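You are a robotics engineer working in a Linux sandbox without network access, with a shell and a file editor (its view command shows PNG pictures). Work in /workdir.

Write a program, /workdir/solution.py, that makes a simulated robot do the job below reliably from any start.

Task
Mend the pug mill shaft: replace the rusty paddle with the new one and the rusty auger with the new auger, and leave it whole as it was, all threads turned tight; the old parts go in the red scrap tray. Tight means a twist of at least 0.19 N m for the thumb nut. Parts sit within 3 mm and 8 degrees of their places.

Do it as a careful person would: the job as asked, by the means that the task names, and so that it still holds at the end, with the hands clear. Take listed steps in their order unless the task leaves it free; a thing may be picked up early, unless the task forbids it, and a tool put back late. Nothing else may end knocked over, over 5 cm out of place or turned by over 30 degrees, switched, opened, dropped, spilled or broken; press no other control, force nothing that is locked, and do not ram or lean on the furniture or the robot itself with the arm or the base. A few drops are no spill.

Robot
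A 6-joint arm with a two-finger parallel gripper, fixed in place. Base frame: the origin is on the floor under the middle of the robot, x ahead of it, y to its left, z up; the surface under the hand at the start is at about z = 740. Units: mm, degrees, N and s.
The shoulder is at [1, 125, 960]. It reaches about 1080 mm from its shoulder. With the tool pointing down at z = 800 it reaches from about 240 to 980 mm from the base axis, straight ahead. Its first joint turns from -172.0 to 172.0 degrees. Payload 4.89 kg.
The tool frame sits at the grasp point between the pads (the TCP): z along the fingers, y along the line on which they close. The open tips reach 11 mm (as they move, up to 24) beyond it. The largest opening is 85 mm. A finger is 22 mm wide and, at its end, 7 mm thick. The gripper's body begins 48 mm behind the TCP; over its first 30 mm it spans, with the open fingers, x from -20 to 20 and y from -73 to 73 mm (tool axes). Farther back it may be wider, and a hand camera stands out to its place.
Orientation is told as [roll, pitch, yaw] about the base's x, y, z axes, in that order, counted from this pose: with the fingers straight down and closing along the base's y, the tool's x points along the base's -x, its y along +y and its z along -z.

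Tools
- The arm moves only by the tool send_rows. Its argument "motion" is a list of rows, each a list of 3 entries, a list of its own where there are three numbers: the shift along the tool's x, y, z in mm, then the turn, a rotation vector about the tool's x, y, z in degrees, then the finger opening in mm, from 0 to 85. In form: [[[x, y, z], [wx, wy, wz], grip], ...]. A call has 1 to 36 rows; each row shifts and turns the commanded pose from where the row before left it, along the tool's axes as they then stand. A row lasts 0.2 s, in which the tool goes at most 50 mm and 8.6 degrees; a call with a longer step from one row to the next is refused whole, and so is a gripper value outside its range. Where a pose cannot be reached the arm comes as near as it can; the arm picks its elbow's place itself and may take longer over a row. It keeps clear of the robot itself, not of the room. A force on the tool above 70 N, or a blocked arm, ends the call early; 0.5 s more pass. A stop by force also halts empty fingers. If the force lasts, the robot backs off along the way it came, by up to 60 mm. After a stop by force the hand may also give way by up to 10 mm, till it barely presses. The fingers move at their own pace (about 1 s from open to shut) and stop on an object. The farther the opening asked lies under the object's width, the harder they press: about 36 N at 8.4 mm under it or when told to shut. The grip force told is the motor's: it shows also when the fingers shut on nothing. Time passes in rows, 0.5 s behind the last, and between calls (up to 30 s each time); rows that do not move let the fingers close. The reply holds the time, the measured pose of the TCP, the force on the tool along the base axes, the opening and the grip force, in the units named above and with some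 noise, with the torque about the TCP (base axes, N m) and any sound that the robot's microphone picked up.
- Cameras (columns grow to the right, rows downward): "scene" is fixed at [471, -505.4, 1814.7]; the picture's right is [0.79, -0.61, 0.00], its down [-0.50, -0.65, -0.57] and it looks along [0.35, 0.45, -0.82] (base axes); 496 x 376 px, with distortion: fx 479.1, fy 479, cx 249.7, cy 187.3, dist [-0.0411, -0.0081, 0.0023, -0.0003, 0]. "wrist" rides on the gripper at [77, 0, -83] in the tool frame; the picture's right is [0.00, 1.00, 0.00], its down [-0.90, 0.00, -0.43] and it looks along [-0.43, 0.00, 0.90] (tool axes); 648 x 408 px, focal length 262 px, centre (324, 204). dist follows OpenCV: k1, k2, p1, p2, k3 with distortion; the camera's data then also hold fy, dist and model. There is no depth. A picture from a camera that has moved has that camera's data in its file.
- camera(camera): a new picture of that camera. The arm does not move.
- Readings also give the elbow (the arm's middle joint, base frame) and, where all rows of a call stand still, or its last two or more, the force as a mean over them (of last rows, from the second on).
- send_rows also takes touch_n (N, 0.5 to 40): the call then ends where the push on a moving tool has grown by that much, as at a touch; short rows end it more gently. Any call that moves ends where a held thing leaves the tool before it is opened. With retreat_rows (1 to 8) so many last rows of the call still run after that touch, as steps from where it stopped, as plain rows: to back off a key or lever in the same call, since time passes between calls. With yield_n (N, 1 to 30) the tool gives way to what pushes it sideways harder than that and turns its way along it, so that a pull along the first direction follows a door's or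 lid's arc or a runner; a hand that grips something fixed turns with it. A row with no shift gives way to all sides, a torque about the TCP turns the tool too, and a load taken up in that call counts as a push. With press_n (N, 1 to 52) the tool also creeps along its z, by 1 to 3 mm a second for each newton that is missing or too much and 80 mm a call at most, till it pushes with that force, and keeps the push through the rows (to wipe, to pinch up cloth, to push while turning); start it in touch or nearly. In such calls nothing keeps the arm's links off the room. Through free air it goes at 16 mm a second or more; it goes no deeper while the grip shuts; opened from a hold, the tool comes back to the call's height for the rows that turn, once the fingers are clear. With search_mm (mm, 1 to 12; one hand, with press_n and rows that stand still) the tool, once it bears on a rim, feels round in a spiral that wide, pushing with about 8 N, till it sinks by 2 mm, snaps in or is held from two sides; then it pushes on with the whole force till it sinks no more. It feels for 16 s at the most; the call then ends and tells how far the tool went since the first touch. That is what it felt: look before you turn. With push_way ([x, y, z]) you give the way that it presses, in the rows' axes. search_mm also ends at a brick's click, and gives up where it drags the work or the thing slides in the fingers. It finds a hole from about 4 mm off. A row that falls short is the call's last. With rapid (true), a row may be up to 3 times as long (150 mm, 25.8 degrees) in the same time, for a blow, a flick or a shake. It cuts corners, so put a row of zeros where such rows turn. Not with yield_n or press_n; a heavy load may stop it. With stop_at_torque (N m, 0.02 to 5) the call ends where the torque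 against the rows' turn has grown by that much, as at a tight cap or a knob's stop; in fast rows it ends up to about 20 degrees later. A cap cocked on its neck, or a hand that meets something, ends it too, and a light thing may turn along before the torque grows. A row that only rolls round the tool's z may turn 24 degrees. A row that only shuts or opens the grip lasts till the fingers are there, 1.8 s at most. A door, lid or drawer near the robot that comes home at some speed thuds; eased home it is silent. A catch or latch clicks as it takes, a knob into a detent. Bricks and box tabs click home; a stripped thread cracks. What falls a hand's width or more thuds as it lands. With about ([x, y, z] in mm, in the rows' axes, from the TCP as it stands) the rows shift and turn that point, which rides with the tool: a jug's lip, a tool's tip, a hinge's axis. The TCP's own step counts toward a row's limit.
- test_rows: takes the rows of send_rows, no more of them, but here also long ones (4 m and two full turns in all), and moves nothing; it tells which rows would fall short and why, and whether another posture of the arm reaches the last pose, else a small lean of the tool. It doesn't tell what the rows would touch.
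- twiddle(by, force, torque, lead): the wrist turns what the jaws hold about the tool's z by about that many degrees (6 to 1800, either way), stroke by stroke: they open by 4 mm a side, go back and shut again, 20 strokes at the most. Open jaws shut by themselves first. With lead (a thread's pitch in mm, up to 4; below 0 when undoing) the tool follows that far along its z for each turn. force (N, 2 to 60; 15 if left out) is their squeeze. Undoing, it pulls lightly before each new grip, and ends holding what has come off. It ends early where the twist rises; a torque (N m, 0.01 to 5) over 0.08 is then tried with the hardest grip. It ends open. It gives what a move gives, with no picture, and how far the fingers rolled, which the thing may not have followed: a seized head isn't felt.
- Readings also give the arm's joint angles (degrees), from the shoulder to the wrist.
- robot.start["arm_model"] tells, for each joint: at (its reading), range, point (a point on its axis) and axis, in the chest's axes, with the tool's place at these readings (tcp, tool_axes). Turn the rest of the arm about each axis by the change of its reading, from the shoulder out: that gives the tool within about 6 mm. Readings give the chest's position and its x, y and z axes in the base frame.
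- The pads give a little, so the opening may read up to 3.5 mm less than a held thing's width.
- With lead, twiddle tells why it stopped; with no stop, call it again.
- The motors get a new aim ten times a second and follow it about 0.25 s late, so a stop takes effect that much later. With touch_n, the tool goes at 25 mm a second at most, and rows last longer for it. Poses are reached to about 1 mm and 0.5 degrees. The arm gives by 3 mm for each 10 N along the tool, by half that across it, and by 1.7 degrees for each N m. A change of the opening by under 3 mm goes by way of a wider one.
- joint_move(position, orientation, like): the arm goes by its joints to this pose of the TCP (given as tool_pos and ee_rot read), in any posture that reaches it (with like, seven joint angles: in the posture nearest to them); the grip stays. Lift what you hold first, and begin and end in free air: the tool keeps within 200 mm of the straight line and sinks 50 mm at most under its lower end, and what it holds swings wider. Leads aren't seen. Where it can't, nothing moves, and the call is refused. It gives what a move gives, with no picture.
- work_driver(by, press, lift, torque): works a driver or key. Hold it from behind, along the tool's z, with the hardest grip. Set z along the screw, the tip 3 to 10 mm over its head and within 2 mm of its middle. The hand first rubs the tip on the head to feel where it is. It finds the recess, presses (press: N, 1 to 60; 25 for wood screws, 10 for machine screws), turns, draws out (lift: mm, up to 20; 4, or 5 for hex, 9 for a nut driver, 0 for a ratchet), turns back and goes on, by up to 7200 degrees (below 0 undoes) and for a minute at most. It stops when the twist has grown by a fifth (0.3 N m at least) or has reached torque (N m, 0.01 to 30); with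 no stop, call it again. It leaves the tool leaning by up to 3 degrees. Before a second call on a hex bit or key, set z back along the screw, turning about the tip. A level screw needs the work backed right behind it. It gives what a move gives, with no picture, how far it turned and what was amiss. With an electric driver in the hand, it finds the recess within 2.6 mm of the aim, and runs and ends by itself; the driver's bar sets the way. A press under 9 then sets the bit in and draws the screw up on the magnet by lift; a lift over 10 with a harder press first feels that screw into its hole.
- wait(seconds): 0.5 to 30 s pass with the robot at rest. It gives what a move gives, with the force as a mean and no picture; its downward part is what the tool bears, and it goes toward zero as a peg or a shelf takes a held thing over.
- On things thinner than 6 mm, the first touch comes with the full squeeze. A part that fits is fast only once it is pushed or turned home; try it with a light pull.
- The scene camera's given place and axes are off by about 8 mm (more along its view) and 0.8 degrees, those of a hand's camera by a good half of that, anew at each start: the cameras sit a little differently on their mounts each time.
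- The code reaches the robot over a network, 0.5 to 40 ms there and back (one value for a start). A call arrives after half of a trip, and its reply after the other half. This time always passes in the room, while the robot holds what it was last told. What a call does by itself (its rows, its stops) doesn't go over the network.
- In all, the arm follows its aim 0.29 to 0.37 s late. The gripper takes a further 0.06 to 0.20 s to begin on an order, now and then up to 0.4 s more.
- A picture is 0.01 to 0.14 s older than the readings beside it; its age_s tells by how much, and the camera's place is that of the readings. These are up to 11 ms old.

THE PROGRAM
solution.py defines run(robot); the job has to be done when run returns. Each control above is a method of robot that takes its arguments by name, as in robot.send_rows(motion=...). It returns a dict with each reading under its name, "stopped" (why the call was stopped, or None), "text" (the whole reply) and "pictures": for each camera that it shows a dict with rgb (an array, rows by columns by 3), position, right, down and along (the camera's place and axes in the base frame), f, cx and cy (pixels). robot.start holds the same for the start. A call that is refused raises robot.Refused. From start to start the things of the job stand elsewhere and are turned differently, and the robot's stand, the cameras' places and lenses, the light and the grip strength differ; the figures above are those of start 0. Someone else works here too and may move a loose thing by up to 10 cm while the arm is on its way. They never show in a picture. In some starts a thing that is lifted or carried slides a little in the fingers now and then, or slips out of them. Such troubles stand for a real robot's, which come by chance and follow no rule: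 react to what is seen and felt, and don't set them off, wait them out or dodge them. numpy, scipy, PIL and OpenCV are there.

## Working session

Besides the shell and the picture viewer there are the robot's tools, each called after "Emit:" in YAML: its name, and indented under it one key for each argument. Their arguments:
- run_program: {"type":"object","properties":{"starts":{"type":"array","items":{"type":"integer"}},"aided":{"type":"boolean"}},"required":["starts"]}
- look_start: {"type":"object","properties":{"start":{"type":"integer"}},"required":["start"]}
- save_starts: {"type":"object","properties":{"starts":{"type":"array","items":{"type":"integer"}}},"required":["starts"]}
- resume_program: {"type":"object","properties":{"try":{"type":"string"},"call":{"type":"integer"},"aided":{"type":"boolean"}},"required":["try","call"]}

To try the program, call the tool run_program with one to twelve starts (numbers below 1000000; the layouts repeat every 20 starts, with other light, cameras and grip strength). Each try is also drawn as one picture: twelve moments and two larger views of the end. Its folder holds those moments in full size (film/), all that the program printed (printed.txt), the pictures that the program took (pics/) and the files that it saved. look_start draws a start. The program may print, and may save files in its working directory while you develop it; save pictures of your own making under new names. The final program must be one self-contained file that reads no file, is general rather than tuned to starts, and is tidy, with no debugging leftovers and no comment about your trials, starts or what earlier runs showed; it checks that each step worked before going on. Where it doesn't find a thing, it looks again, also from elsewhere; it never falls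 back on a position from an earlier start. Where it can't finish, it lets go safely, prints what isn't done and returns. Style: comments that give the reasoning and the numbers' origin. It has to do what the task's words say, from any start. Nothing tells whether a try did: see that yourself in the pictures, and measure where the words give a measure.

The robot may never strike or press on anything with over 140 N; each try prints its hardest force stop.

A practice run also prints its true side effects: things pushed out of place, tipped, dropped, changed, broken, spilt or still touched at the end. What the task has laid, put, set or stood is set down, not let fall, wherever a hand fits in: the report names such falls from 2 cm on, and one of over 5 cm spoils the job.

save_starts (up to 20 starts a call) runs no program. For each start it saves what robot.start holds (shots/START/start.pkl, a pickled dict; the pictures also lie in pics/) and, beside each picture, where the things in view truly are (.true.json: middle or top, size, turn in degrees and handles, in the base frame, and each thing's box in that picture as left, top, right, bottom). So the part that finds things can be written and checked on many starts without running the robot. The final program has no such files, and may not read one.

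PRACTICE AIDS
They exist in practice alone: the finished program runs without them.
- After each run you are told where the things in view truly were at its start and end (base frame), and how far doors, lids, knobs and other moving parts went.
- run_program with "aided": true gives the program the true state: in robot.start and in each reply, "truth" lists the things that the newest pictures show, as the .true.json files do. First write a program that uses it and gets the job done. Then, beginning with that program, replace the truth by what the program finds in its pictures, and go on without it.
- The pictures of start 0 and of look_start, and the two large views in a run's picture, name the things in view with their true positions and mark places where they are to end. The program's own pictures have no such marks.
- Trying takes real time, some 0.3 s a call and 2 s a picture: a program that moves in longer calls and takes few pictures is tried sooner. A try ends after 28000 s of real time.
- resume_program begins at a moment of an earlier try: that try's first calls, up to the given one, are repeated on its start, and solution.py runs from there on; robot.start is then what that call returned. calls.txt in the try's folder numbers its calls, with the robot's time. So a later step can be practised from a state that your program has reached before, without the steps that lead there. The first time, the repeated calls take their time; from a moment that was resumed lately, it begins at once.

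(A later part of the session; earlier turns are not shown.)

```bash
cd /workdir; cat src/e_arm.py
```

```text
# ---------------------------------------------------------------------------------------------
# The arm
# ---------------------------------------------------------------------------------------------

class Setback(Exception):
    """A step didn't work, but it may when it is begun anew."""


class Slipped(Setback):
    """The held part has left the fingers."""


class GiveUp(Exception):
    """The job can't be finished."""


class Kinematics:
    """The six joints, elbow up and wrist down as at the start. Lengths are those of arm_model."""

    UPPER, FORE, ASIDE, WRIST, HAND = 425.0, 392.0, 134.0, 100.0, 242.0

    def __init__(self, start):
        model = start["arm_model"]
        self.origin = np.add(start["chest position"], model["point"][0])
        self.low, self.high = np.delete(model["range"], 2, axis=0).T + [[7], [-7]]
        # With the elbow or the wrist nearly straight the tool can't be steered finely, and
        # beyond 146 degrees of the fifth joint the camera meets the wrist's housing.
        self.low[2], self.low[4], self.high[4] = 13, 20, 143
        self.barred = []  # postures that the robot has turned down

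    def allows(self, q):
        """Whether these angles are in range and keep the upper arm off the robot's body.

        The first joint's ends depend on the second; they are what test_rows accepts, less 2 degrees."""
        least = np.interp(q[1], (-20, -5, 25, 45, 50), (-90, -107, -107, -117, -120))
        most = np.interp(q[1], (-25, -15, 0, 10), (25, 60, 105, 115))
        return ((q > self.low).all() and (q < self.high).all() and least < q[0] < most
                and all(np.abs(q - other)[:5].max() > 4 for other in self.barred))

    def joints(self, tool):
        """The joint angles for a pose of the tool, or None if it is out of range."""
        wrist = tool[:3, 3] - self.HAND * tool[:3, 2] - self.origin
        radius = np.hypot(*wrist[:2])
        if radius < 300:  # nearer in, the hand would meet the robot's own stand
            return None
        first = bearing(wrist) - np.degrees(np.arcsin(self.ASIDE / radius))
        out, side = heading(first), heading(first + 90)
        link = np.cross(tool[:3, 2], side)
        link /= np.linalg.norm(link) + 1e-9
        end = wrist - self.WRIST * link
        far, high = end @ out, end[2]
        bend = (far ** 2 + high ** 2 - self.UPPER ** 2 - self.FORE ** 2) / (2 * self.UPPER * self.FORE)
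        if abs(bend) > 1:
            return None
        third = np.arccos(bend)
        second = np.arctan2(far, high) - np.arctan2(self.FORE * np.sin(third), self.UPPER + self.FORE * bend)
        q = np.degrees([0, second, third, second + third + np.arctan2(link[2], link @ out),
                        np.arccos(np.clip(tool[:3, 2] @ side, -1, 1)),
                        np.arctan2(link @ tool[:3, 1], -link @ tool[:3, 0])])
        q[0], q[3] = wrap(first), wrap(q[3] - 100) + 100
        return q if self.allows(q) else None

    def behind(self, tool):
        """The pose from which the hand comes along its z: 70 mm back, or less at the end of its reach."""
        poses = [tool @ pose(-UP * back) for back in (70, 55, 40)]
        return next((frame for frame in poses if self.joints(frame) is not None), poses[-1])

    def links(self, q):
        """The tool's pose, and the points between which the arm's links run from the elbow on."""
        out, side = heading(q[0]), heading(q[0] + 90)

        def way(angle):
            return np.sin(np.radians(angle)) * out + np.cos(np.radians(angle)) * UP

        elbow = self.origin + self.UPPER * way(q[1])
        end = elbow + self.FORE * way(q[1] + q[2])
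        link = way(q[1] + q[2] - q[3] + 90)
        wrist = end + self.ASIDE * side + self.WRIST * link
        z = rot(-link * q[4]) @ side
        x = rot(z * q[5]) @ -link
        return (pose(wrist + self.HAND * z, np.array([x, np.cross(z, x), z]).T),
                np.array([elbow, end, end + self.ASIDE * side, wrist, wrist + 50 * z]))


class Arm:
    """Sends rows, and keeps the commanded pose (`aim`) and the latest readings (`at` is the pose)."""

    SIDEWAYS_GIVE = 0.15  # mm a newton, across the tool

    def __init__(self, robot):
        self.robot = robot
        self.kinematics = Kinematics(robot.start)
        self.read(robot.start)
        self.aim, self.asked, self.held_width = self.at, min(self.opening, 85.0), None

    def read(self, reply):
        axes = Rotation.from_euler("xyz", reply["ee_rot"], degrees=True).as_matrix() @ TOOL_DOWN
        self.at = pose(reply["tool_pos"], axes)
        self.q = np.delete(reply["joint angles"], 2)
        self.force = np.array(reply.get("mean force", reply["contact_force"]))
        self.moment, self.opening = np.array(reply["moment"]), reply["width"]

    def follow(self, poses, **options):
        """Go through the poses, one a row. True if it got there, False if a touch or force ended it."""
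        for first in range(0, len(poses), 36):
            chunk = poses[first:first + 36]
            steps = [inv(a) @ b for a, b in zip([self.aim, *chunk], chunk)]
            rows = [[step[:3, 3].round(4).tolist(), rotvec(step).round(4).tolist(), float(self.asked)]
                    for step in steps]
            try:
                reply = self.robot.send_rows(motion=rows, **options)
            except self.robot.Refused as refusal:
                raise Setback("the robot refused a move") from refusal
            self.read(reply)
            short = "out of reach" in reply["text"]
            self.aim = self.at if reply["stopped"] or short else chunk[-1]
            if self.held_width is not None and self.opening < self.held_width - 6:
                self.held_width = None
                raise Slipped("it left the fingers")
            if short:
                self.kinematics.barred.append(self.q)
                raise Setback("the arm fell short of a pose")
            if reply["stopped"]:
                return False
        return True

    def line(self, target, step=12.0, turn=4.0, **options):
        """Go straight to a pose, by at most `step` mm and `turn` degrees a row."""
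        start = self.aim
        distance, angle = apart(start, target)
        count = int(max(distance / step, angle / turn)) + 1
        shift, spin = target[:3, 3] - start[:3, 3], rotvec(inv(start) @ target)
        return self.follow([pose(start[:3, 3] + s * shift, start[:3, :3] @ rot(s * spin))
                            for s in np.arange(1, count + 1) / count], **options)

    def settle(self, target, within=0.5, **options):
        """Take out the 1 to 3 mm by which the arm misses its aim after a move."""
        for _ in range(4):
            miss = self.at[:3, 3] - target[:3, 3]
            if np.hypot(*miss[:2]) < within and abs(miss[2]) < 1 and apart(self.at, target)[1] < 0.6:
                break
            self.aim = self.at
            self.line(target, **options)
        self.aim = self.at

    def feel(self, rows=3):
        """The mean force on the tool at rest."""
        self.follow([self.aim] * rows)
        return self.force

    def open(self, opening):
        self.held_width = None
        if abs(opening - self.asked) > 0.1:
            self.asked = opening
            self.follow([self.aim])

    def shut(self, width):
        """Grip with the full force. True if something of about this width is between the pads."""
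        self.asked = width - 14  # enough for the full force, but empty fingers don't close on the shaft
        self.follow([self.aim])
        if abs(self.opening - width) > 2:
            self.feel()  # the fingers are sometimes late
        # The pads give by up to 3.5 mm.
        self.held_width = self.opening if -4.5 < self.opening - width < 3 else None
        return self.held_width is not None

    def roll(self, angle, pitch=0.0, turn=23.5, **options):
        """Turn about the tool's z, by at most `turn` a row, advancing by `pitch` mm a full turn."""
        count = int(abs(angle) / turn) + 1
        return self.follow([self.aim @ upright(UP * pitch * a / 360, a)
                            for a in angle * np.arange(1, count + 1) / count], **options)


class Room:
    """What the arm has to keep clear of: the table, and points on the surfaces of the things."""

    LINK_RADIUS = 62  # the wrist's housings, with their caps

    def __init__(self, kinematics, table, bodies, step=6):
        self.kinematics, self.table = kinematics, table
        self.points = np.vstack([np.empty((0, 3))] + [apply(frame, mesh.cloud(16 if mesh is LEAFLET else step))
                                                      for mesh, frame in bodies])

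    def gap(self, frame, boxes, most=60.0):
        """The least distance, up to `most`, of the things from boxes given in that frame."""
        local = apply(inv(frame), self.points)
        local = local[((local > boxes.min((0, 1)) - most) & (local < boxes.max((0, 1)) + most)).all(1), None]
        outside = np.maximum(np.maximum(boxes[:, 0] - local, local - boxes[:, 1]), 0)
        return np.sqrt((outside ** 2).sum(2).min(initial=most ** 2))

    def part_gap(self, kind, frame, most=60.0):
        """The same for a part, leaving out what it stands on. The auger and the nut count as drums."""
        local = apply(inv(frame), self.points)
        local = local[self.points[:, 2] > apply(frame, kind.mesh.corners)[:, 2].min() + 2]
        outside = np.maximum(np.maximum(kind.low - local, local - kind.high), 0)
        if kind is not PADDLE_KIND:
            outside[:, 0], outside[:, 1] = np.maximum(np.hypot(*local[:, :2].T) - kind.high[0], 0), 0
        return np.sqrt((outside ** 2).sum(1).min(initial=most ** 2))

    def clearance(self, tool, opening, load=None, q=None):
        """The room round the arm, the hand and its load (kind, pose in the tool), or -1 out of reach.

        The finger tips may come close to the table: they count only when they are within 1 mm."""
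        q = self.kinematics.joints(tool) if q is None else q
        if q is None:
            return -1.0
        boxes = hand_boxes(opening)
        lowest = tool[2, 3] + np.minimum(*(boxes * tool[2, :3]).swapaxes(0, 1)).sum(1) - self.table
        gaps = [self.gap(tool, boxes), 2 * lowest[4:].min(), 0.0 if lowest[:4].min() < 1 else np.inf]
        joints = self.kinematics.links(q)[1]
        balls = np.vstack([np.linspace(a, b, n) for a, b, n in zip(joints, joints[1:], (9, 3, 3, 2))])
        gaps.append(balls[:, 2].min() - self.table - self.LINK_RADIUS)
        gaps.append(cdist(balls, self.points[::3]).min(initial=np.inf) - self.LINK_RADIUS)
        if load is not None:
            kind, frame = load[0], tool @ load[1]
            gaps.append(self.gap(frame, np.array([[kind.low, kind.high]])))
            gaps.append(apply(frame, kind.mesh.corners)[:, 2].min() - self.table)
        return min(gaps)

    def leg(self, a, b):
        """Joint angles, row by row, from a to b: gently off and gently to a halt."""
        samples = [self.kinematics.links(q)[0] for q in np.linspace(a, b, 7)]
        # A row may go 50 mm and 8.6 degrees; the easing runs 4/3 of the mean pace in the middle.
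        rows = max(max(d / 46, angle / 8) for d, angle in map(apart, samples, samples[1:])) * 6
        count = int(rows * 4 / 3) + 2
        middles = (np.arange(count) + 0.5) / count
        pace = np.minimum(1, 4 * np.minimum(middles, 1 - middles))
        return list(a + np.outer(np.cumsum(pace) / pace.sum(), b - a))

    def over(self, tool, height):
        """Joint angles for the tool raised to that height, and drawn in or swung ahead as far as it takes."""
        outward = bearing(tool[:3, 3])
        for swing, back in sorted(itertools.product(range(0, 25, 6), range(0, 301, 20)), key=lambda w: 10 * w[0] + w[1]):
            raised = shifted(tool, UP * max(0, height - tool[2, 3]) - back * heading(outward))
            q = self.kinematics.joints(upright((0, 0, 0), -np.sign(outward) * swing) @ raised)
            if q is not None:
                return q
        return None

    def route(self, start, goal, opening, load=None):
        """Tool poses, row by row, of a free way from the joint angles `start` to a pose, or None."""
        end = self.kinematics.joints(goal)
        if end is None:
            return None
        here = self.kinematics.links(start)[0]
        ends = [(here, self.clearance(here, opening, load, start)), (goal, self.clearance(goal, opening, load))]

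        def free(q, growth):
            # 30 mm all round, for the arm cuts corners; less only where the two ends have less.
            tool = self.kinematics.links(q)[0]
            wanted = min([30] + [0.8 * gap - 1 + growth * apart(tool, frame)[0] for frame, gap in ends])
            allowed = self.kinematics.allows(q) or np.abs(q - start)[:5].max() < 5
            return allowed and self.clearance(tool, opening, load, q) >= wanted

        heights = [None] + [self.table + h for h in (130, 220, 310, 400)]
        choices = sorted(itertools.product(range(len(heights)), repeat=2), key=lambda c: (max(c), sum(c)))
        for growth, (first, last) in itertools.product((0.12, 0.015), choices):
            vias = [self.over(tool, heights[k]) for tool, k in ((here, first), (goal, last)) if k]
            if any(q is None for q in vias):
                continue
            stops = [start, *vias, end]
            rows = [q for a, b in zip(stops, stops[1:]) if np.abs(a - b).max() > 0.3 for q in self.leg(a, b)]
            if all(free(q, growth) for q in rows[::4] + rows):
                return [self.kinematics.links(q)[0] for q in rows]
        return None
```

```bash
cd /workdir; cat src/f_bench.py
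```

```text
# ---------------------------------------------------------------------------------------------
# Looking about
# ---------------------------------------------------------------------------------------------

CAMERA, GAZE = np.array([77.0, 0.0, -83.0]), np.array([-0.43, 0.0, 0.90])  # in tool axes, from the task


class Bench:
    """What is known of the things, and the looking that keeps it up to date."""

    def __init__(self, robot):
        self.robot, self.arm = robot, Arm(robot)
        self.table = 740.0      # as the task tells it; the survey measures it
        self.mount = np.eye(4)  # how the hand's camera is off its told pose
        self.grey = None        # the table's colour in that camera
        self.plans = []         # pictures from above, to tell where there is table
        self.stand = Thing("shaft", STAND_KIND, "steel")
        self.leaflet = Thing("leaflet", LEAFLET_KIND, "white")
        self.tray = Thing("scrap tray", TRAY_KIND, "red")
        self.nut = Thing("thumb nut", NUT_KIND, "brass")
        self.new_paddle = Thing("new paddle", PADDLE_KIND, "steel")
        self.old_paddle = Thing("rusty paddle", PADDLE_KIND, "rust")
        self.new_auger = Thing("new auger", AUGER_KIND, "blue")
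        self.old_auger = Thing("rusty auger", AUGER_KIND, "rust")
        self.good_paddles = [Thing("good paddle", PADDLE_KIND, "steel") for _ in range(PADDLES - 1)]
        self.movable = [self.tray, self.new_auger, self.old_auger, self.nut, self.old_paddle,
                        *self.good_paddles, self.new_paddle]
        self.stack = []                        # the parts on the shaft, from the lowest up
        self.held = None                       # the part in the fingers
        self.in_hand = self.as_gripped = None  # its pose in the tool: as last seen, and at first

    def bodies(self, *but, guessed=False):
        return [(thing.kind.mesh, thing.pose) for thing in [self.stand, self.leaflet, *self.movable]
                if thing.pose is not None and (guessed or not thing.lost) and thing not in (self.held, *but)]

    def room(self, *but):
        return Room(self.arm.kinematics, self.table, self.bodies(*but, guessed=True))

    def loose(self):
        return [thing for thing in self.movable if thing not in (self.held, *self.stack)]

    def on_shaft(self, height):
        return self.stand.pose[:3, 3] + UP * height

    def off_shaft(self, point):
        return np.hypot(*(point - self.on_shaft(0))[:2])

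    def seat(self, level):
        return self.stand.pose @ stack_seats()[level]

    def way_to(self, goal):
        arm = self.arm
        start = arm.kinematics.joints(arm.aim)
        load = None if self.held is None else (self.held.kind, self.in_hand)
        return self.room().route(arm.q if start is None else start, goal, arm.opening, load)

    def travel(self, goal):
        rows = self.way_to(goal)
        if rows is None:
            raise Setback("there is no free way for the arm")
        if not self.arm.follow(rows):
            raise Setback("the arm met something on its way")

    def picture(self):
        """A picture from the hand. A held part may have slid, so its pose is measured in it."""
        arm = self.arm
        arm.feel(1)  # a picture is up to 0.14 s older than its pose, so let the arm come to rest
        picture = self.robot.camera(camera="wrist")["pictures"]["wrist"]
        view = View(picture, arm.at, arm.opening, self.mount, self.grey)
        if self.held is not None:
            kind = self.held.kind
            in_hand, score = best(fit_in_hand(view, kind, guess) for guess in (self.as_gripped, self.in_hand))
            if score > POSSIBLE:
                self.in_hand = in_hand
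            view.free &= ~view.covered_by([(kind.mesh, view.tool @ self.in_hand)])
        return view

    def look_at(self, target, distance, lean=-10, turn=0, unlike=None, but=()):
        """A picture of a point from as near to this lean, and this turn from the outward heading, as
        the arm can get. With `unlike`, from a direction that differs from that view's by 35 degrees."""
        room, bodies = self.room(), self.bodies(*but)

        def viewpoints():
            for yaw, tilt, farther in sorted(
                    itertools.product(range(-165, 181, 15), range(-40, 51, 10), (1.0, 1.4, 2.0)),
                    key=lambda way: abs(wrap(way[0] - turn)) / 3 + abs(way[1] - lean) + 100 * way[2]):
                axes = tool_axes(bearing(target) + yaw, tilt)
                eye = target - axes @ GAZE * distance * farther
                tool = pose(eye - axes @ CAMERA, axes)
                new = unlike is None or unlike.eye[:3, 2] @ axes @ GAZE < np.cos(np.radians(35))
                if new and room.clearance(tool, self.arm.opening) > 30 and not hidden(eye, [target], bodies)[0]:
                    yield tool

        for goal in itertools.islice(viewpoints(), 12):
            if self.way_to(goal) is not None:
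                self.travel(goal)
                return self.picture()
        raise Setback("there is no place to look from")

    def side_views(self, ways=((-45, 45), (45, 45))):
        """Pictures of the whole shaft, each from a (turn, lean)."""
        return [self.look_at(self.on_shaft(150), 250, lean, turn, but=[self.stand, *self.movable])
                for turn, lean in ways]

    def overview(self, place, turn=0):
        """A picture of the table round a place, from 130 mm above the tallest thing; None out of reach."""
        spot = place - 110 * heading(bearing(place) + turn)  # the camera looks ahead of the hand
        tool = pose([*spot[:2], self.table + LEAFLET_TOP[2] + 130], tool_axes(bearing(place) + turn, 0))
        q = self.room().over(tool, tool[2, 3])
        if q is None:
            return None
        self.travel(self.arm.kinematics.links(q)[0])
        return self.picture()

    def find_shaft(self):
        """Find the shaft roughly: where the start's pictures suggest it, else all round the robot."""
        start = self.robot.start["pictures"]
        hints = [spot_shaft(View(start[camera]), self.table) for camera in ("scene", "wrist")]
        sweep = [750 * heading(angle) for angle in (0, 45, 90, -45, -90)]
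        for place in [hint for hint in hints if hint is not None] + sweep:
            view = self.overview(place)
            spot = None if view is None else spot_shaft(view, self.table)
            if spot is not None and np.hypot(*(spot - place)[:2]) > 100:
                view = self.overview(spot)
                spot = None if view is None else spot_shaft(view, self.table)
            if spot is None:
                continue
            (frame, _), score = best(fit_shaft([view], upright(spot, yaw), self.mount, WIDE[1:], free_mount=False)
                                     for yaw in range(0, 180, 15))
            if score > SURE:
                self.stand.stands_at(frame)
                return view
        raise Setback("the shaft isn't to be seen")

    def stack_up(self, rusty):
        """Enter the parts of the whole shaft, with the rusty paddle at that level."""
        self.stack = [*self.good_paddles, self.old_auger, self.nut]
        self.stack.insert(rusty, self.old_paddle)
        for level, thing in enumerate(self.stack):
            thing.stands_at(self.seat(level))

    def note_leaflet(self, views):
        frame, score = find_leaflet(views, self.leaflet, self.on_shaft(0))
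        if score > 0.2:  # a doubtful card is better kept clear of as well
            self.leaflet.stands_at(frame)

    def survey(self):
        """Measure the shaft from all sides, which also tells how the camera sits, and find the rest."""
        self.arm.open(85.0)
        first = self.find_shaft()
        self.grey = first.grey
        self.stack_up(0)
        self.note_leaflet([View(self.robot.start["pictures"]["scene"]), first])
        views = [first, *self.side_views(((-120, 15), (-45, 45), (45, 45), (120, 15)))]
        (frame, mount), score = fit_shaft(views, self.stand.pose, self.mount, (10, 8, 6, 4, 3, 2, 1.5, 1, 0.8))
        if score < SURE:
            raise Setback("the pictures of the shaft don't agree")
        self.stand.pose, self.mount, self.table = frame, mount, frame[2, 3]
        whole = whole_shaft(frame)
        rust = [colour_share(views, self.old_paddle, whole[k][1], whole[:k] + whole[k + 1:])
                for k in range(1, PADDLES + 1)]
        if max(rust) < 0.5:
            raise Setback("no paddle looks rusty")
        self.stack_up(int(np.argmax(rust)))
        self.note_leaflet(views)
        nearer = self.overview(self.on_shaft(0) - 200 * heading(bearing(self.on_shaft(0))))
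        self.plans = [view for view in (first, nearer) if view is not None]
        for view in self.plans:
            self.refresh(view)
        for view in self.plans:  # there is table under the loose things, too
            view.busy &= ~view.covered_by(self.bodies(self.stand, self.leaflet, *self.stack))

    def confirm(self, view, thing):
        """The pose of an upright thing at its last place or within a push of it (100 mm), or None."""
        others = self.bodies(thing)
        guesses = [thing.pose] + [thing.pose @ upright((0, 0, 0), 90)] * (thing is self.tray)  # nearly square
        found = [refine([view], thing, guess, LYING, FINE, others) for guess in guesses]
        if found[0][1] < SURE + 0.1:
            found += search(view, thing, thing.middle, 130, thing.pose[2, 3], others)
        found = [fit for fit in found if fit[1] > SURE and seen_share(view, thing, fit[0], others) > 0.5]
        return best(found)[0] if found else None

    def refresh(self, view):
        """Follow the loose things that this picture shows: someone may have moved them."""
        for thing in self.loose():
            others = self.bodies(thing)
            if thing.pose is None:
                for frame, score in search(view, thing, self.on_shaft(0), 450, self.table, others)[:1]:
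                    if score > SURE + 0.05:
                        thing.stands_at(frame)
            elif (not thing.fallen and seen_share(view, thing, thing.pose, others) > 0.25
                  and view.steepness(thing.middle) > 25):
                frame = self.confirm(view, thing)
                if frame is not None:
                    thing.stands_at(frame)
                elif thing is self.tray and colour_share([view], thing, thing.pose, others) < 0.8:
                    thing.lost = True

    def sightings(self, thing):
        """Places where the thing may be: its last one, then what pictures from all over suggest."""
        last = self.on_shaft(0) if thing.pose is None else thing.middle
        if not thing.lost:
            yield thing.pose
        outward = bearing(self.on_shaft(0))
        stops = [(last, 0), None] + [(self.on_shaft(0) + 260 * heading(outward + angle), turn)
                                     for angle, turn in ((75, -60), (180, 0), (-75, 60))]
        tried = []
        for stop in stops:
            if stop is None:
                view = View(self.robot.camera(camera="scene")["pictures"]["scene"])
            else:
                view = self.overview(*stop)
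                if view is None:
                    continue
                self.refresh(view)
            for frame, score in search(view, thing, last, 700, self.table, self.bodies(thing), thing.fallen):
                middle = apply(frame, thing.kind.middle)
                if score > POSSIBLE and all(np.linalg.norm(middle - other) > 50 for other in tried):
                    tried.append(middle)
                    yield frame

    def inspect(self, thing):
        """The pose, any way up, from the last close picture and one more; None if the thing isn't there."""
        first, others = thing.seen, self.bodies(thing)
        found = search(first, thing, thing.middle, 80, self.table, others, any_way_up=True)[:6]
        if not found or found[0][1] < POSSIBLE:
            return None
        thing.pose = found[0][0]
        thing.seen = self.look_at(thing.middle, 190 + thing.kind.radius, 30, unlike=first, but=[thing])
        found += search(thing.seen, thing, thing.middle, 30, self.table, others, any_way_up=True)[:6]
        frame, score = best(refine([first, thing.seen], thing, guess, ANYHOW, WIDE[1:], others)
                            for fit in found for guess in (fit[0], flipped(thing.kind, fit[0])))
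        if thing.kind is PADDLE_KIND and frame[2, 2] < 0:  # a paddle is the same either way up
            frame = flipped(thing.kind, frame)
        return frame if score > SURE else None

    def seek_on_table(self, thing):
        last = thing.pose
        for guess in self.sightings(thing):
            thing.pose, thing.lost = guess, True
            thing.seen = self.look_at(thing.middle, 190 + thing.kind.radius)
            self.refresh(thing.seen)
            frame = None if thing.fallen else self.confirm(thing.seen, thing)
            if frame is None and thing is not self.tray:
                frame = self.inspect(thing)
            if frame is not None:
                thing.stands_at(frame)
                return True
            thing.pose, thing.lost = last, True
        return False

    def seek_on_shaft(self, thing):
        """Look whether a part sits or hangs on the shaft. One that has come to its place joins the stack."""
        if thing is self.tray or self.nut in self.stack:
            return False
        views, seat = self.side_views(), self.seat(len(self.stack))
        frame, score = search_shaft(views, thing, seat, self.table, self.bodies(thing))
        if score < SURE:
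            return False
        if thing is self.nut:  # it rests anywhere on its thread
            seat = shifted(seat, UP * np.clip(frame[2, 3] - seat[2, 3], 0, THREAD_RUN))
        if thing.kind.sits_at(frame, seat):
            self.stack.append(thing)
            frame = seat
        thing.stands_at(frame)
        thing.seen = views[-1]
        return True

    def locate(self, thing):
        """Find a loose thing, wherever it has got to, and measure it from close by."""
        if self.held is None:
            self.arm.open(85.0)
        ways = [self.seek_on_table, self.seek_on_shaft]
        if thing.pose is not None and self.off_shaft(thing.middle) < 30:
            ways.reverse()
            thing.lost = True
        if not any(seek(thing) for seek in ways):
            thing.lost, thing.fallen = True, thing is not self.tray
            raise Setback(f"the {thing.name} isn't to be seen")

    def sits_right(self, views, thing):
        """Whether these pictures show a part of the stack where it should be."""
        frame, score = refine(views, thing, thing.pose, THREADED, FINE, self.bodies(thing))
        return score > POSSIBLE and thing.kind.sits_at(frame, thing.pose)
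```

```bash
cd /workdir; sed -n 1,300p src/g_job.py
```

```text
# ---------------------------------------------------------------------------------------------
# Choosing grips and places
# ---------------------------------------------------------------------------------------------

TAKE_GAP, LEAVE_GAP = 16, 8  # how much wider than the part the fingers are on the way in, and out


def grip_width(kind, grip):
    return kind.high[2] if abs(grip[2, 1]) > 0.7 else 2 * HUB


def level_enough(axes):
    """Whether the hand can be low over the table with these axes; the camera needs the most room."""
    return axes[2, 2] < -np.cos(np.radians(72)) and axes[2, 0] > -np.sin(np.radians(49))


def fallen_grips(kind, frame):
    """Grips for a part that lies on its side or upside down, with the closing line level."""
    if abs(frame[2, 2]) > 0.97:
        yaws = range(0, 360, 20)
    else:
        yaws = bearing(frame[2, :2]) + np.array([0, 180])
    heights = (10, 44, 48) if kind is AUGER_KIND else [kind.middle[2]]  # the auger: beside its flights
    ways = [(tool_axes(yaw, lean), h) for yaw in yaws for lean in range(-180, 180, 5) for h in heights]
    if kind is PADDLE_KIND:  # on its side it offers only the hub's two faces
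        ways += [(rot([0, 0, a]) @ rot([b, 0, 0]), heights[0]) for a in range(0, 360, 15) for b in (90, -90)]
    itself, grips = Room(None, None, [(kind.mesh, np.eye(4))], step=3), []
    for axes, height in ways:
        width = grip_width(kind, axes)
        # The tips reach 8 mm past the hub's middle; 3 mm on a face, since one of them will end underneath.
        depth = 8 if width == 2 * HUB else 3
        grip = pose(height * UP - axes[:, 2] * (finger_tip(width) - depth), axes)
        if level_enough(frame[:3, :3] @ axes) and all(
                itself.gap(grip, hand_boxes(width + more)) > 1.5 for more in (4, TAKE_GAP)):
            grips.append((0.0, grip))
    return grips


def twist(tool):
    """A small cost for turning the hand away from its easiest posture, the camera towards the robot."""
    return abs(wrap(bearing(tool[:3, 1]) - 90 - bearing(tool[:3, 3]))) / 180


class Planner(Bench):
    """Each of the `..._places` gives, for a part, a function from a grip to (cost, the part's pose)."""

    def __init__(self, robot):
        super().__init__(robot)
        self.taken = []  # spots on the table that turned out not to be bare

    def over_shaft(self, frame):
        return self.off_shaft(frame[:3, 3]) < 12  # as far as a bore can be off the stud

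    def rise(self, frame):
        """How far a part has to go straight up to be free: over the stud, or over the tray's rim."""
        return max(self.table + STUD_TOP + 14 - frame[2, 3], 0) if self.over_shaft(frame) else TRAY_RIM + 15

    def crowding(self, room, thing, frame, grip, gap):
        """A cost for how tight it is for the hand at a part's pose; infinite if it can't work there."""
        tool, width = frame @ grip, grip_width(thing.kind, grip)
        rise = UP * self.rise(frame)
        stops = [(tool, gap), (room.kinematics.behind(tool), gap), (shifted(tool, rise), 0),
                 (tool @ pose(-20 * UP), gap), (shifted(tool, rise / 2), 0)]
        if any(room.kinematics.joints(stop) is None for stop, _ in stops):
            return np.inf
        least = 20.0
        for stop, more in stops:
            least = min(least, room.clearance(stop, width + more))
            if least < 1.5:
                return np.inf
        return 20 / least - 1

    def choose(self, thing, grips, goals):
        """The cheapest (grip, goal) for which the hand has room, or None."""
        room, lowest, choice = self.room(thing), np.inf, None
        pairs = [(a + b, grip, goal) for a, grip in grips for b, goal in goals(grip)]
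        for cost, grip, goal in sorted(pairs, key=lambda pair: pair[0]):
            if cost > lowest - 0.2:
                break
            cost += self.crowding(room, thing, goal, grip, LEAVE_GAP)
            if cost < lowest:
                lowest, choice = cost, (grip, goal)
        return choice

    def usable_grips(self, thing):
        """The grips for which there is room where the part is now, as (cost, grip), the cheapest first."""
        room, kind, grips = self.room(thing), thing.kind, []
        for cost, grip in kind.grips + (fallen_grips(kind, thing.pose) if thing.fallen else []):
            cost += self.crowding(room, thing, thing.pose, grip, TAKE_GAP)
            if cost < np.inf:
                way = np.abs(room.kinematics.joints(thing.pose @ grip) - self.arm.q).max()
                grips.append((cost + way / 400, grip))
        return sorted(grips, key=lambda pair: pair[0])

    def shaft_places(self, thing):
        """The next place on the shaft, in the turns that look alike."""
        seat = self.seat(len(self.stack))
        places = [seat @ upright((0, 0, 0), yaw) for yaw in range(0, 360, thing.kind.period or 30)]
        return lambda grip: [(twist(frame @ grip), frame) for frame in places]

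    def in_tray(self, thing):
        if thing is self.held or thing.lost or self.tray.pose is None:
            return False
        corners = apply(inv(self.tray.pose) @ thing.pose, thing.kind.mesh.corners)
        return (np.abs(corners[:, :2]) < TRAY_HALF).all() and corners[:, 2].min() < TRAY_FLOOR + 10

    def tray_places(self, thing):
        """Poses in the tray. The first part goes into a corner at the side, which leaves the way along
        the other diagonal free; the second goes as far from the first as it can."""
        room, kind, places = self.room(thing, self.tray), thing.kind, []
        first = not (self.in_tray(self.old_auger) or self.in_tray(self.old_paddle))
        aside = heading(bearing(self.tray.middle) + 90)
        for yaw in range(0, 360, 15 if kind is PADDLE_KIND else 30):
            # The floor ends 7 mm inside the rim; 5 mm more are left for error.
            play = TRAY_HALF - 12 - np.abs(kind.mesh.corners @ rot([0, 0, yaw]).T)[:, :2].max(0)
            for share in itertools.product((-1, 1) if kind is AUGER_KIND else (-1, -0.6, 0, 0.6, 1), repeat=2):
                frame = self.tray.pose @ upright([*(play * share), TRAY_FLOOR], yaw)
                gap = room.part_gap(kind, frame)
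                if gap > 4:
                    worth = abs((frame[:3, 3] - self.tray.middle) @ aside) if first else min(gap, 30)
                    places.append((-worth / 20, frame))
        return lambda grip: [(cost + twist(frame @ grip), frame) for cost, frame in places]

    def free_spots(self, thing):
        """Bare places on the table near the shaft as (cost, spot): roomy ones at an easy reach first."""
        points, spots = np.vstack([self.room(thing).points, *self.taken])[:, :2], []
        for radius, angle in itertools.product(range(150, 351, 40), range(0, 360, 10)):
            spot = self.on_shaft(0) + radius * heading(angle)
            space = np.hypot(*(points - spot[:2]).T).min() - thing.kind.radius
            if space < 30:
                continue
            # An edge within 90 mm may be the table's.
            shares = [share for share in (view.clutter(spot, 90) for view in self.plans) if share is not None]
            if min(shares, default=1) < 0.02:
                awkward = abs(np.hypot(*spot[:2]) - 620) / 150 + max(0, abs(bearing(spot)) - 70) / 10
                spots.append((max(0, 100 - space) / 25 + awkward + radius / 200, spot))
        return sorted(spots, key=lambda pair: pair[0])

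    def table_places(self, thing):
        """Upright poses on the table. A paddle has to lie so that the leaning hand can take it again."""
        room, places = self.room(thing), []
        for (cost, spot), turn in itertools.product(self.free_spots(thing)[:30], range(-60, 91, 30)):
            frame = upright(spot, bearing(spot) + turn)
            if thing.kind is PADDLE_KIND:
                cost += abs(turn) / 30 + self.crowding(room, thing, frame, LEANING_GRIP, TAKE_GAP)
            if cost < np.inf:
                places += [(cost, frame), (cost, frame @ upright((0, 0, 0), 180))]
        return lambda grip: [(cost + twist(frame @ grip), frame) for cost, frame in places]

    def righting_places(self, thing):
        """Poses on the table, as nearly upright as the grip allows. From a small tilt the part
        settles on its foot; from a large one it lies ready for a better grip."""
        spots = self.free_spots(thing)[:16:4]

        def goals(grip):
            hinge = grip[:3, 1] * [1, 1, 0] if abs(grip[2, 1]) < 0.7 else np.array([1.0, 0, 0])
            hinge /= np.linalg.norm(hinge)
            tilts = [t for t in sorted(range(-90, 91, 10), key=abs) if level_enough(rot(t * hinge) @ grip[:3, :3])]
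            return [(cost + abs(t) / 4, resting(thing.kind, rot([0, 0, yaw]) @ rot(t * hinge), spot, self.table))
                    for t in tilts[:8] for yaw in range(0, 360, 45) for cost, spot in spots]

        return goals


# ---------------------------------------------------------------------------------------------
# Handling
# ---------------------------------------------------------------------------------------------

TIGHT = 0.31  # N m: the task asks for 0.19, and a reading has about 0.03 of noise
STROKE = 328  # degrees: nearly all that the last joint can roll


class Fitter(Planner):
    def __init__(self, robot):
        super().__init__(robot)
        self.engaged = False  # the fingers are round a part, so the hand can only leave along its z
        self.amiss = None     # a part on the shaft that has to come off and go on again
        self.tight = False

    @property
    def held_pose(self):
        return self.arm.at @ self.in_hand

    def last_look(self, thing):
        """From just behind the grip, see that a loose part is still there, and measure it once more."""
        view, others = self.picture(), self.bodies(thing)
        spread = ANYHOW if thing.fallen else SETTLED
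        frame, _ = refine([thing.seen, view], thing, thing.pose, spread, FINE, others)
        alone, score = refine([view], thing, frame, np.ones(6), FINE[1:], others)
        if score < POSSIBLE + 0.05 or apart(alone, thing.pose)[0] > 6:
            raise Setback(f"the {thing.name} has moved")
        if thing.kind is NUT_KIND or thing.fallen:  # keep the axes that the grip was chosen for
            frame = shifted(thing.pose, apply(frame, thing.kind.middle) - thing.middle)
        thing.pose = frame

    def reach(self, thing, grip):
        """Put the open fingers round a part."""
        arm = self.arm
        self.travel(arm.kinematics.behind(thing.pose @ grip))
        if thing not in self.stack:
            self.last_look(thing)
        arm.open(grip_width(thing.kind, grip) + TAKE_GAP)
        self.engaged = True
        if not arm.line(thing.pose @ grip, step=5, touch_n=8):
            raise Setback(f"the fingers touched something on the way to the {thing.name}")
        arm.settle(thing.pose @ grip)

    def grasp(self, thing, width=2 * HUB):
        if not self.arm.shut(width):
            raise Setback(f"the fingers didn't get the {thing.name}")

    def let_go(self):
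        """Open a little, and draw the hand back along its z."""
        arm = self.arm
        if self.held is not None:
            self.held.pose, self.held = self.held_pose, None
        arm.open(max(arm.asked, (arm.held_width or 2 * HUB) + LEAVE_GAP))
        self.engaged = False
        clear = arm.kinematics.behind(arm.aim)
        arm.line(arm.aim @ pose(-20 * UP), step=7)
        arm.line(clear, step=17)

    def lay_down(self):
        """Lower the held part onto whatever is right below it, and let go."""
        self.arm.line(shifted(self.arm.aim, UP * (self.table - self.held_pose[2, 3] - 10)), step=5, touch_n=5)
        self.held.lost = self.held.fallen = True
        self.let_go()

    def note_slip(self):
        """The held part has fallen: onto the shaft if it was over it, else onto the table."""
        thing, frame = self.held, self.held_pose
        foot = self.table + (SQUARE_TOP if self.off_shaft(frame[:3, 3]) < 30 else 0)
        thing.pose = shifted(frame, UP * min(foot - frame[2, 3], 0))
        thing.lost, thing.fallen, self.held = True, True, None

    def give_way(self):
        """Move with what pushes the held part sideways."""
        arm = self.arm
        push = arm.feel() * [1, 1, 0]
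        if np.linalg.norm(push) > 2.5:  # well above the noise of a mean
            arm.line(shifted(arm.aim, push * min(1.5 * arm.SIDEWAYS_GIVE, 2.5 / np.linalg.norm(push))))

    def lift(self):
        """Draw the held part straight up till it is free."""
        arm = self.arm
        top = arm.at[2, 3] + self.rise(self.held_pose)
        for _ in range(8):
            if arm.line(shifted(arm.aim, UP * (top - arm.aim[2, 3])), step=5, touch_n=20):
                self.engaged = False
                return
            self.give_way()
        raise Setback(f"the {self.held.name} doesn't come free")

    def take(self, thing):
        """The gripped part is the hand's from now on; lift it."""
        self.held = thing
        self.in_hand = self.as_gripped = inv(self.arm.at) @ thing.pose
        if thing in self.stack:
            self.stack.remove(thing)
        if thing is self.amiss:
            self.amiss = None
        self.lift()
        if self.over_shaft(thing.pose):  # had it slid down in the fingers, it would still be on the stud
            self.picture()
            if self.rise(self.held_pose) > 4:
                self.lift()

    def pick_up(self, thing, places):
        """Pick a part up for these places or, failing that, for the table. Gives the ones chosen."""
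        grips = self.usable_grips(thing)
        for where in [self.righting_places] if thing.fallen else [places, self.table_places]:
            choice = self.choose(thing, grips if thing.fallen else grips[:12], where(thing))
            if choice is not None:
                self.reach(thing, choice[0])
                self.grasp(thing, grip_width(thing.kind, choice[0]))
                self.take(thing)
                return where
        raise Setback(f"there is no way to grip the {thing.name}")

    def bring(self, places):
        """Carry the held part over one of these places, and see that the place is still as it was."""
        thing = self.held
        for _ in range(5):
            choice = self.choose(thing, [(0, inv(self.in_hand))], places(thing))
            if choice is None:
                break
            grip, goal = choice
            hover = shifted(goal @ grip, UP * self.rise(goal))
            self.travel(hover if self.over_shaft(goal) else self.vantage(hover))
            before = {other: other.pose for other in self.loose() if not other.lost}
            view = self.picture()
            self.refresh(view)
            if self.tray.lost and places == self.tray_places:
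                self.locate(self.tray)
            elif any(apart(other.pose, frame)[0] > 6 for other, frame in before.items()):
                continue
            elif places not in (self.tray_places, self.shaft_places) and self.occupied(view, thing, goal):
                self.taken.append(goal[:3, 3])
```

```bash
cd /workdir; sed -n 300,570p src/g_job.py; cat dev/wrap.py; ls dev runs
```

```text
                self.taken.append(goal[:3, 3])
            elif self.crowding(self.room(), thing, goal, inv(self.in_hand), LEAVE_GAP) < np.inf:
                return goal
        raise Setback(f"there is no room to put the {thing.name} down")

    def vantage(self, hover):
        """A pose a little farther back, from which the camera sees past the held part, if there is one."""
        farther = self.arm.kinematics.behind(hover)
        return hover if self.room().clearance(farther, self.arm.opening) < 15 else farther

    def occupied(self, view, thing, goal):
        share = view.clutter(np.append(goal[:2, 3], self.table), thing.kind.radius + 10, self.bodies())
        return share is not None and share > 0.08

    def touch_down(self, goal):
        """Lower the held part till the table or the tray bears it."""
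        for above, step, touch in ((self.rise(goal), 10, 8), (5, 5, 5), (-8, 1.5, 4)):
            if not self.arm.line(shifted(goal @ inv(self.in_hand), UP * above), step=step, touch_n=touch):
                break
        return abs(self.held_pose[2, 3] - goal[2, 3]) < 6.5

    def line_up(self, seat, height):
        """Hold the part exactly in line with its seat, with its foot at that height on the shaft."""
        tool = shifted(seat @ inv(self.in_hand), UP * (self.table + height - seat[2, 3]))
        arrived = self.arm.line(tool, step=5, touch_n=6)
        if arrived:
            self.arm.settle(tool)
        return arrived

    def slide_home(self, seat):
        """Slide a paddle or the auger down the square shaft, giving way where it binds."""
        arm = self.arm
        if not (self.line_up(seat, STUD_TOP + 4) and self.line_up(seat, SQUARE_TOP + 9)):
            return False
        for _ in range(8):
            left = self.held_pose[2, 3] - seat[2, 3]
            arm.line(shifted(arm.aim, -UP * min(left + 3, 30)), step=4 if left > 27 else 2, touch_n=8)
            if self.held_pose[2, 3] - seat[2, 3] < 1.5:
                return True
            self.give_way()
        self.picture()  # it may be home all the same, having slid down in the fingers
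        return self.held.kind.sits_at(self.held_pose, seat)

    def slip_nut_on(self, seat):
        """Lower the nut over the stud's plain end, down to where the thread begins."""
        arm, thread = self.arm, seat[2, 3] + THREAD_RUN
        self.line_up(seat, STUD_TOP + 3)
        arm.line(shifted(arm.aim, UP * (thread - 2 - self.held_pose[2, 3])), step=1.5, touch_n=4)
        if self.held_pose[2, 3] > thread + 3:
            arm.follow([arm.aim] * 5, press_n=8, search_mm=4, push_way=(-arm.aim[2, :3]).tolist())
            arm.aim = arm.at
        return self.held_pose[2, 3] < thread + 3

    def put(self, places):
        """Put the held part at one of these places, and let go."""
        thing = self.held
        if places != self.shaft_places:
            lower = self.touch_down
        else:
            lower = self.slip_nut_on if thing is self.nut else self.slide_home
        for _ in range(3):
            goal = self.bring(places)
            self.engaged = True
            if lower(goal):
                break
            self.lift()
        else:
            raise Setback(f"the {thing.name} doesn't go down to its place")
        self.let_go()
        if places == self.shaft_places:
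            thing.stands_at(shifted(goal, UP * THREAD_RUN * (thing is self.nut)))
            thing.lost = not self.sits_right([self.picture()], thing)
            if not thing.lost:
                self.stack.append(thing)
        else:
            thing.stands_at(pose([*thing.pose[:2, 3], goal[2, 3]], goal[:3, :3]))

    def move(self, thing, places):
        """Take a part to one of these places, or a step towards that: a look at it, or a better lie."""
        if thing not in self.stack and (thing.seen is None or thing.seen.tool is not self.arm.at):
            self.locate(thing)
        elif thing is self.nut and thing in self.stack:
            self.unscrew()
            self.put(places)
        else:
            self.put(self.pick_up(thing, places))

    def reach_nut(self, way):
        """Come down on the nut with the wrist wound up for a stroke: `way` is 1 to tighten, -1 to undo."""
        place, grip = self.nut.pose[:3, 3], hub_grip(0, 0, 5)
        q = self.arm.kinematics.joints(upright(place, bearing(place)) @ grip)
        if q is None:
            raise GiveUp("the thumb nut is out of reach")
        self.nut.pose = upright(place, q[0] + way * STROKE / 2)
        self.reach(self.nut, grip)

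    def wind_back(self, angle):
        self.arm.open(2 * HUB + 10)
        self.arm.roll(angle)

    def nut_holds(self):
        """Pull lightly at the gripped nut: a free one comes along, one on its thread stays."""
        arm = self.arm
        start = arm.at[2, 3]
        arm.line(shifted(arm.aim, UP * 7), step=1.5, touch_n=6)
        holds = arm.at[2, 3] - start < 3
        arm.line(shifted(arm.aim, UP * (start - arm.aim[2, 3])), step=3)
        return holds

    def thread_left(self):
        return self.nut.pose[2, 3] - self.table - NUT_FOOT

    def unscrew(self):
        self.tight = False
        self.reach_nut(-1)
        for _ in range(12):
            self.grasp(self.nut)
            self.arm.roll(-STROKE, THREAD_PITCH)
            self.nut.pose = shifted(self.nut.pose, UP * THREAD_PITCH * STROKE / 360)
            if self.thread_left() > THREAD_RUN - 1 and not self.nut_holds():
                self.take(self.nut)
                return
            self.wind_back(STROKE)
        raise GiveUp("the thumb nut doesn't come off")

    def tighten(self):
        arm, nut, caught = self.arm, self.nut, False
        self.reach_nut(1)
        for stroke in range(14):
            self.grasp(nut)
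            start = arm.q[5]
            # Slowly near the end: fast rows would run 20 degrees past the stop.
            turn = 23.5 if self.thread_left() > THREAD_PITCH else 8.0
            free = arm.roll(STROKE / 2 - start, THREAD_PITCH, turn, stop_at_torque=0.14)
            sunk = THREAD_PITCH * (arm.q[5] - start) / 360
            caught = caught or self.nut_holds()
            if caught:
                nut.pose = shifted(nut.pose, -UP * min(sunk, self.thread_left()))
                self.tight = not free and self.nip_up()
            if self.tight or (stroke > 1 and not caught):
                break
            self.wind_back(-STROKE / 2 - arm.q[5])
        self.let_go()
        if not self.tight:
            self.amiss = nut
            raise Setback("the thumb nut doesn't get tight")

    def nip_up(self):
        """Turn on in small steps; true when the mean of two readings in a row shows the nut tight."""
        arm, last = self.arm, 0.0
        for _ in range(25):
            if arm.q[5] > STROKE / 2:
                break
            arm.roll(3.0)
            torque = -arm.moment @ arm.at[:3, 2]
            if (torque + last) / 2 > TIGHT:
                return True
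            last = torque
        return False


# ---------------------------------------------------------------------------------------------
# The job
# ---------------------------------------------------------------------------------------------

class Job(Fitter):
    MOST_STEPS = 120  # the job takes about 15 when nothing goes wrong
    MOST_REPEATS = 5  # of one and the same setback

    def __init__(self, robot):
        super().__init__(robot)
        self.wanted = []   # the stack as it is to be
        self.redone = []   # parts that the last check has had put on anew
        self.checked = False

    def check_work(self):
        """Look the finished shaft and the tray over, and go clear."""
        views = self.side_views()
        for level, thing in enumerate(self.stack):
            thing.pose = self.seat(level)
        handled = self.stack[self.stack.index(self.new_paddle):]
        self.amiss = next((thing for thing in handled if not self.sits_right(views, thing)), None)
        if self.amiss is not None:
            trouble = GiveUp if self.amiss in self.redone else Setback
            self.redone.append(self.amiss)
            raise trouble(f"the {self.amiss.name} doesn't sit at its place")
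        for thing in (self.tray, self.old_auger, self.old_paddle):
            self.locate(thing)
        self.overview(self.on_shaft(0))
        self.checked = True

    def undone(self):
        tasks = [(self.in_tray(thing), f"the {thing.name} isn't in the scrap tray")
                 for thing in (self.old_paddle, self.old_auger)]
        tasks += [(thing in self.stack and thing is not self.amiss, f"the {thing.name} isn't at its place on the shaft")
                  for thing in self.wanted or (self.new_paddle, self.new_auger)]
        tasks += [(self.tight, "the thumb nut hasn't been tightened"), (self.checked, "the last check isn't passed")]
        return [text for done, text in tasks if not done]

    def free_hand(self):
        """After a setback: put down what is held, wherever there is room, and get the fingers clear."""
        if self.held is not None and not self.engaged:
            self.put(self.righting_places)
        elif self.held is not None:
            self.lay_down()
        elif self.engaged:
            self.let_go()

    def next_step(self):
        """Do the first thing that is still to be done, going by what is known now."""
        self.checked = False
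        self.free_hand()
        lost = [thing for thing in self.movable if thing.lost]
        scrap = [thing for thing in (self.old_auger, self.old_paddle)
                 if thing not in self.stack and not self.in_tray(thing)]
        if not self.wanted:
            self.survey()
            swap = {self.old_paddle: self.new_paddle, self.old_auger: self.new_auger}
            self.wanted = [swap.get(thing, thing) for thing in self.stack]
        elif lost:
            self.locate(lost[0])
        elif scrap:
            self.move(scrap[0], self.tray_places)
        elif self.stack != self.wanted[:len(self.stack)] or self.amiss is not None:
            top = self.stack[-1]
            self.move(top, self.table_places if top in self.wanted else self.tray_places)
        elif self.stack != self.wanted:
            self.move(self.wanted[len(self.stack)], self.shaft_places)
        elif not self.tight:
            self.tighten()
        else:
            self.check_work()

    def work(self):
        setbacks = collections.Counter()
        for _ in range(self.MOST_STEPS):
            if not self.undone():
                return
            try:
                self.next_step()
            except Slipped:
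                if self.held is not None:
                    print(f"Setback: the {self.held.name} slipped out of the fingers.")
                    self.note_slip()
            except Setback as trouble:
                print(f"Setback: {trouble}.")
                setbacks[str(trouble)] += 1
                if setbacks[str(trouble)] >= self.MOST_REPEATS:
                    raise GiveUp(trouble) from trouble
        raise GiveUp("the work doesn't get on")

    def withdraw(self):
        """End safely: set down what is held, at worst right below, and take the hand away."""
        with contextlib.suppress(Setback):
            self.free_hand()
        with contextlib.suppress(Setback):
            if self.held is not None:
                self.lay_down()
        with contextlib.suppress(Setback):
            self.overview(self.arm.at[:3, 3])


def run(robot):
    job = Job(robot)
    try:
        job.work()
        print("The shaft is mended, and the old parts are in the scrap tray.")
    except GiveUp as reason:
        print(f"Giving up: {reason}.")
        job.withdraw()
        print(f"Not done: {'; '.join(job.undone())}.")

# ======================= development wrapper (not part of the final program) =======================
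import pickle as _pk, time as _time, traceback as _tb
np.set_printoptions(precision=1, suppress=True, linewidth=220)
_LOG=open('log.txt','w')
def _log(*a):
    print(*a,file=_LOG); _LOG.flush()
_print=print
def _say(*a):
    _print(*a); _log(*a)
_STD=('t','tool_pos','ee_rot','contact_force','moment','width','grasp_force','joint angles','elbow','chest position','chest axes',"joints allow a turn about the tool's z of",'mean force','stopped')
class _Proxy:
    def __init__(s,r):
        s.r=r; s.start=r.start; s.Refused=r.Refused; s.n=0; s.truth=r.start.get('truth'); s.t=0; s.pics=0
    def send_rows(s,motion,**k):
        o=s.r.send_rows(motion=motion,**k); s.n+=1; s.t=o['t']
        extra=[l[:160] for l in o['text'].split('\n') if l.split(':')[0] not in _STD]
        _log(f"    #{s.n} t{o['t']} rows{len(motion)}",k or '',o['tool_pos'],o['ee_rot'],'F',o.get('mean force',o['contact_force']),'M',o['moment'],'w',o['width'],o['grasp_force'],'q6',o['joint angles'][6],(o['stopped'] or '')[:100],extra or '')
        return o
    def camera(s,camera):
        o=s.r.camera(camera=camera); s.n+=1; s.pics+=1; s.truth=o.get('truth'); j=s.job
        d=dict(o['pictures'][camera]); d.update(tool=j.arm.at if camera=='wrist' else None,width=j.arm.opening,mount=j.mount,grey=j.grey,truth=s.truth,table=j.table,
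            things=[(t.name,t.pose,t.lost,t.fallen) for t in [j.stand,j.leaflet,*j.movable]],held=j.held and j.movable.index(j.held),in_hand=j.in_hand,stack=[j.movable.index(t) for t in j.stack])
        _pk.dump(d,open(f'v{s.n:03d}.pkl','wb')); _log(f'    #{s.n} picture {camera}')
        return o
    def __getattr__(s,n): return getattr(s.r,n)
_NAMES={'new paddle':'paddle','good paddle':'paddle','new auger':'auger','scrap tray':'red scrap tray'}
def _err(j,thing,frame=None):
    frame=thing.pose if frame is None else frame
    if frame is None: return f'{thing.name}: unknown'
    m=apply(frame,thing.kind.middle*[0,0,1]) if thing is not j.tray else frame[:3,3]+[0,0,4]
    txt=f'{thing.name}: {m} yaw {yaw_of(frame):.1f} tilt {tilt_of(frame):.1f}'
    c=[t for t in j.robot.truth or [] if t['name']==_NAMES.get(thing.name,thing.name)]
    if c:
        t=min(c,key=lambda t:np.linalg.norm(m-t.get('centre',t.get('top'))))
        txt+=f"  ERR {m-t.get('centre',t.get('top'))} yaw {wrap(yaw_of(frame)-t['yaw'],thing.kind.period or 1e-3):.1f} truetilt {t.get('tilt')}"
    return txt
def _trace(cls,name,after=None,loud=False):
    f=getattr(cls,name)
    def g(self,*a,**k):
        (_say if loud else _log)(f"[{self.robot.t:.0f}s #{self.robot.n}] {name}",*[getattr(x,'name',getattr(x,'__name__','')) for x in a])
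        c=_time.process_time(); r=f(self,*a,**k); c=_time.process_time()-c
        if after: _log(f'  -> {name} cpu {c:.1f}',after(self,r,*a))
        return r
    setattr(cls,name,g)
_trace(Job,'survey',lambda j,r:f'stand {j.stand.pose[:3,3]} yaw {yaw_of(j.stand.pose):.2f} mount {j.mount[:3,3]} {rotvec(j.mount)} leaflet {j.leaflet.lost or j.leaflet.middle}\n     '+'\n     '.join(_err(j,t) for t in (j.old_paddle,j.tray,j.new_auger,j.new_paddle)))
_trace(Job,'locate',lambda j,r,t:_err(j,t))
_trace(Job,'reach',lambda j,r,t,g,*a:_err(j,t)+f' lean {180-tilt_of(j.arm.at):.0f}')
_trace(Job,'choose',lambda j,r,*a:None if r is None else f'grip lean {180-tilt_of(r[0]):.0f} goal {r[1][:3,3]} yaw {yaw_of(r[1]):.0f} tilt {tilt_of(r[1]):.0f}')
for _n in ('move','tighten','lift','put','let_go','inspect','overview','unscrew','check_work','lay_down','withdraw'): _trace(Job,_n)
for _n in ('slide_home','slip_nut_on','touch_down'): _trace(Job,_n,lambda j,r,s:f'{r} off {j.held_pose[:3,3]-s[:3,3]}')
for _n in ('nut_holds','nip_up','seek_on_shaft'): _trace(Job,_n,lambda j,r,*a:r)
_trace(Job,'occupied',lambda j,r,v,t,g:f'{r} {v.clutter(np.append(g[:2,3],j.table),t.kind.radius+10,j.bodies())}')
def _sr(j,r,views,t):
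    f,s=refine(views,t,t.pose,THREADED,FINE,j.bodies(t)); d=inv(t.pose)@f
    return f'{r} {t.name} score {s:.2f} off {d[:3,3]} {rotvec(d)}'
_trace(Job,'sits_right',_sr)
_cg=Job.picture
def _check(j):
    b=j.in_hand; v=_cg(j)
    if j.held is not None:
        d=j.in_hand@inv(b); _log('  -> in hand slid',apply(d,[0,0,15])-[0,0,15],rotvec(d),_err(j,j.held,j.held_pose))
    return v
Job.picture=_check
_rf=Job.refresh
def _refresh(j,v):
    b={t:(t.pose,t.lost) for t in j.loose()}; _rf(j,v)
    for t,(P,l) in b.items():
        if t.lost and not l: _log('  -> refresh LOST',t.name)
        elif P is not None and apart(P,t.pose)[0]>4: _log('  -> refresh MOVED',round(apart(P,t.pose)[0]),_err(j,t))
Job.refresh=_refresh
_ns=Job.next_step
def _next(j):
    try: return _ns(j)
    except Setback as e:
        _log(f'!!! [{j.robot.t:.0f}s #{j.robot.n}] SETBACK',e); raise
Job.next_step=_next
_init=Job.__init__
def _i(j,r): _init(j,r); r.job=j
Job.__init__=_i
_run=run
def run(robot):
    p=_Proxy(robot)
    try: _run(p)
    except Exception: _say(_tb.format_exc())
    _say('end t',p.t,'calls',p.n,'pics',p.pics,'cpu',round(_time.process_time()))
dev:
base.py
calls.sh
e1.py
e2.py
e3.py
e4.py
e5.py
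e6.py
kin0.py
leaflets.pkl
lib.py
mont.py
shape_out.json
shapefit.py
show.py
t1.py
t10.py
t2.py
t3.py
t4.py
t5.py
t6.py
t7.py
t8.py
t9.py
wrap.py
x1.py

runs:
002_start0
003_start0
004_start0
005_start0
006_start0
007_start0
008_start1
009_start0
009_start2
009_start3
009_start4
009_start5
009_start6
009_start7
009_start8
010_start0
010_start1
010_start11
010_start8
011_start8
012_start10
012_start11
012_start12
012_start13
012_start14
012_start15
012_start16
012_start17
012_start18
012_start19
012_start8
012_start9
013_start0
013_start14
013_start15
013_start21
013_start22
013_start23
013_start24
013_start9
```

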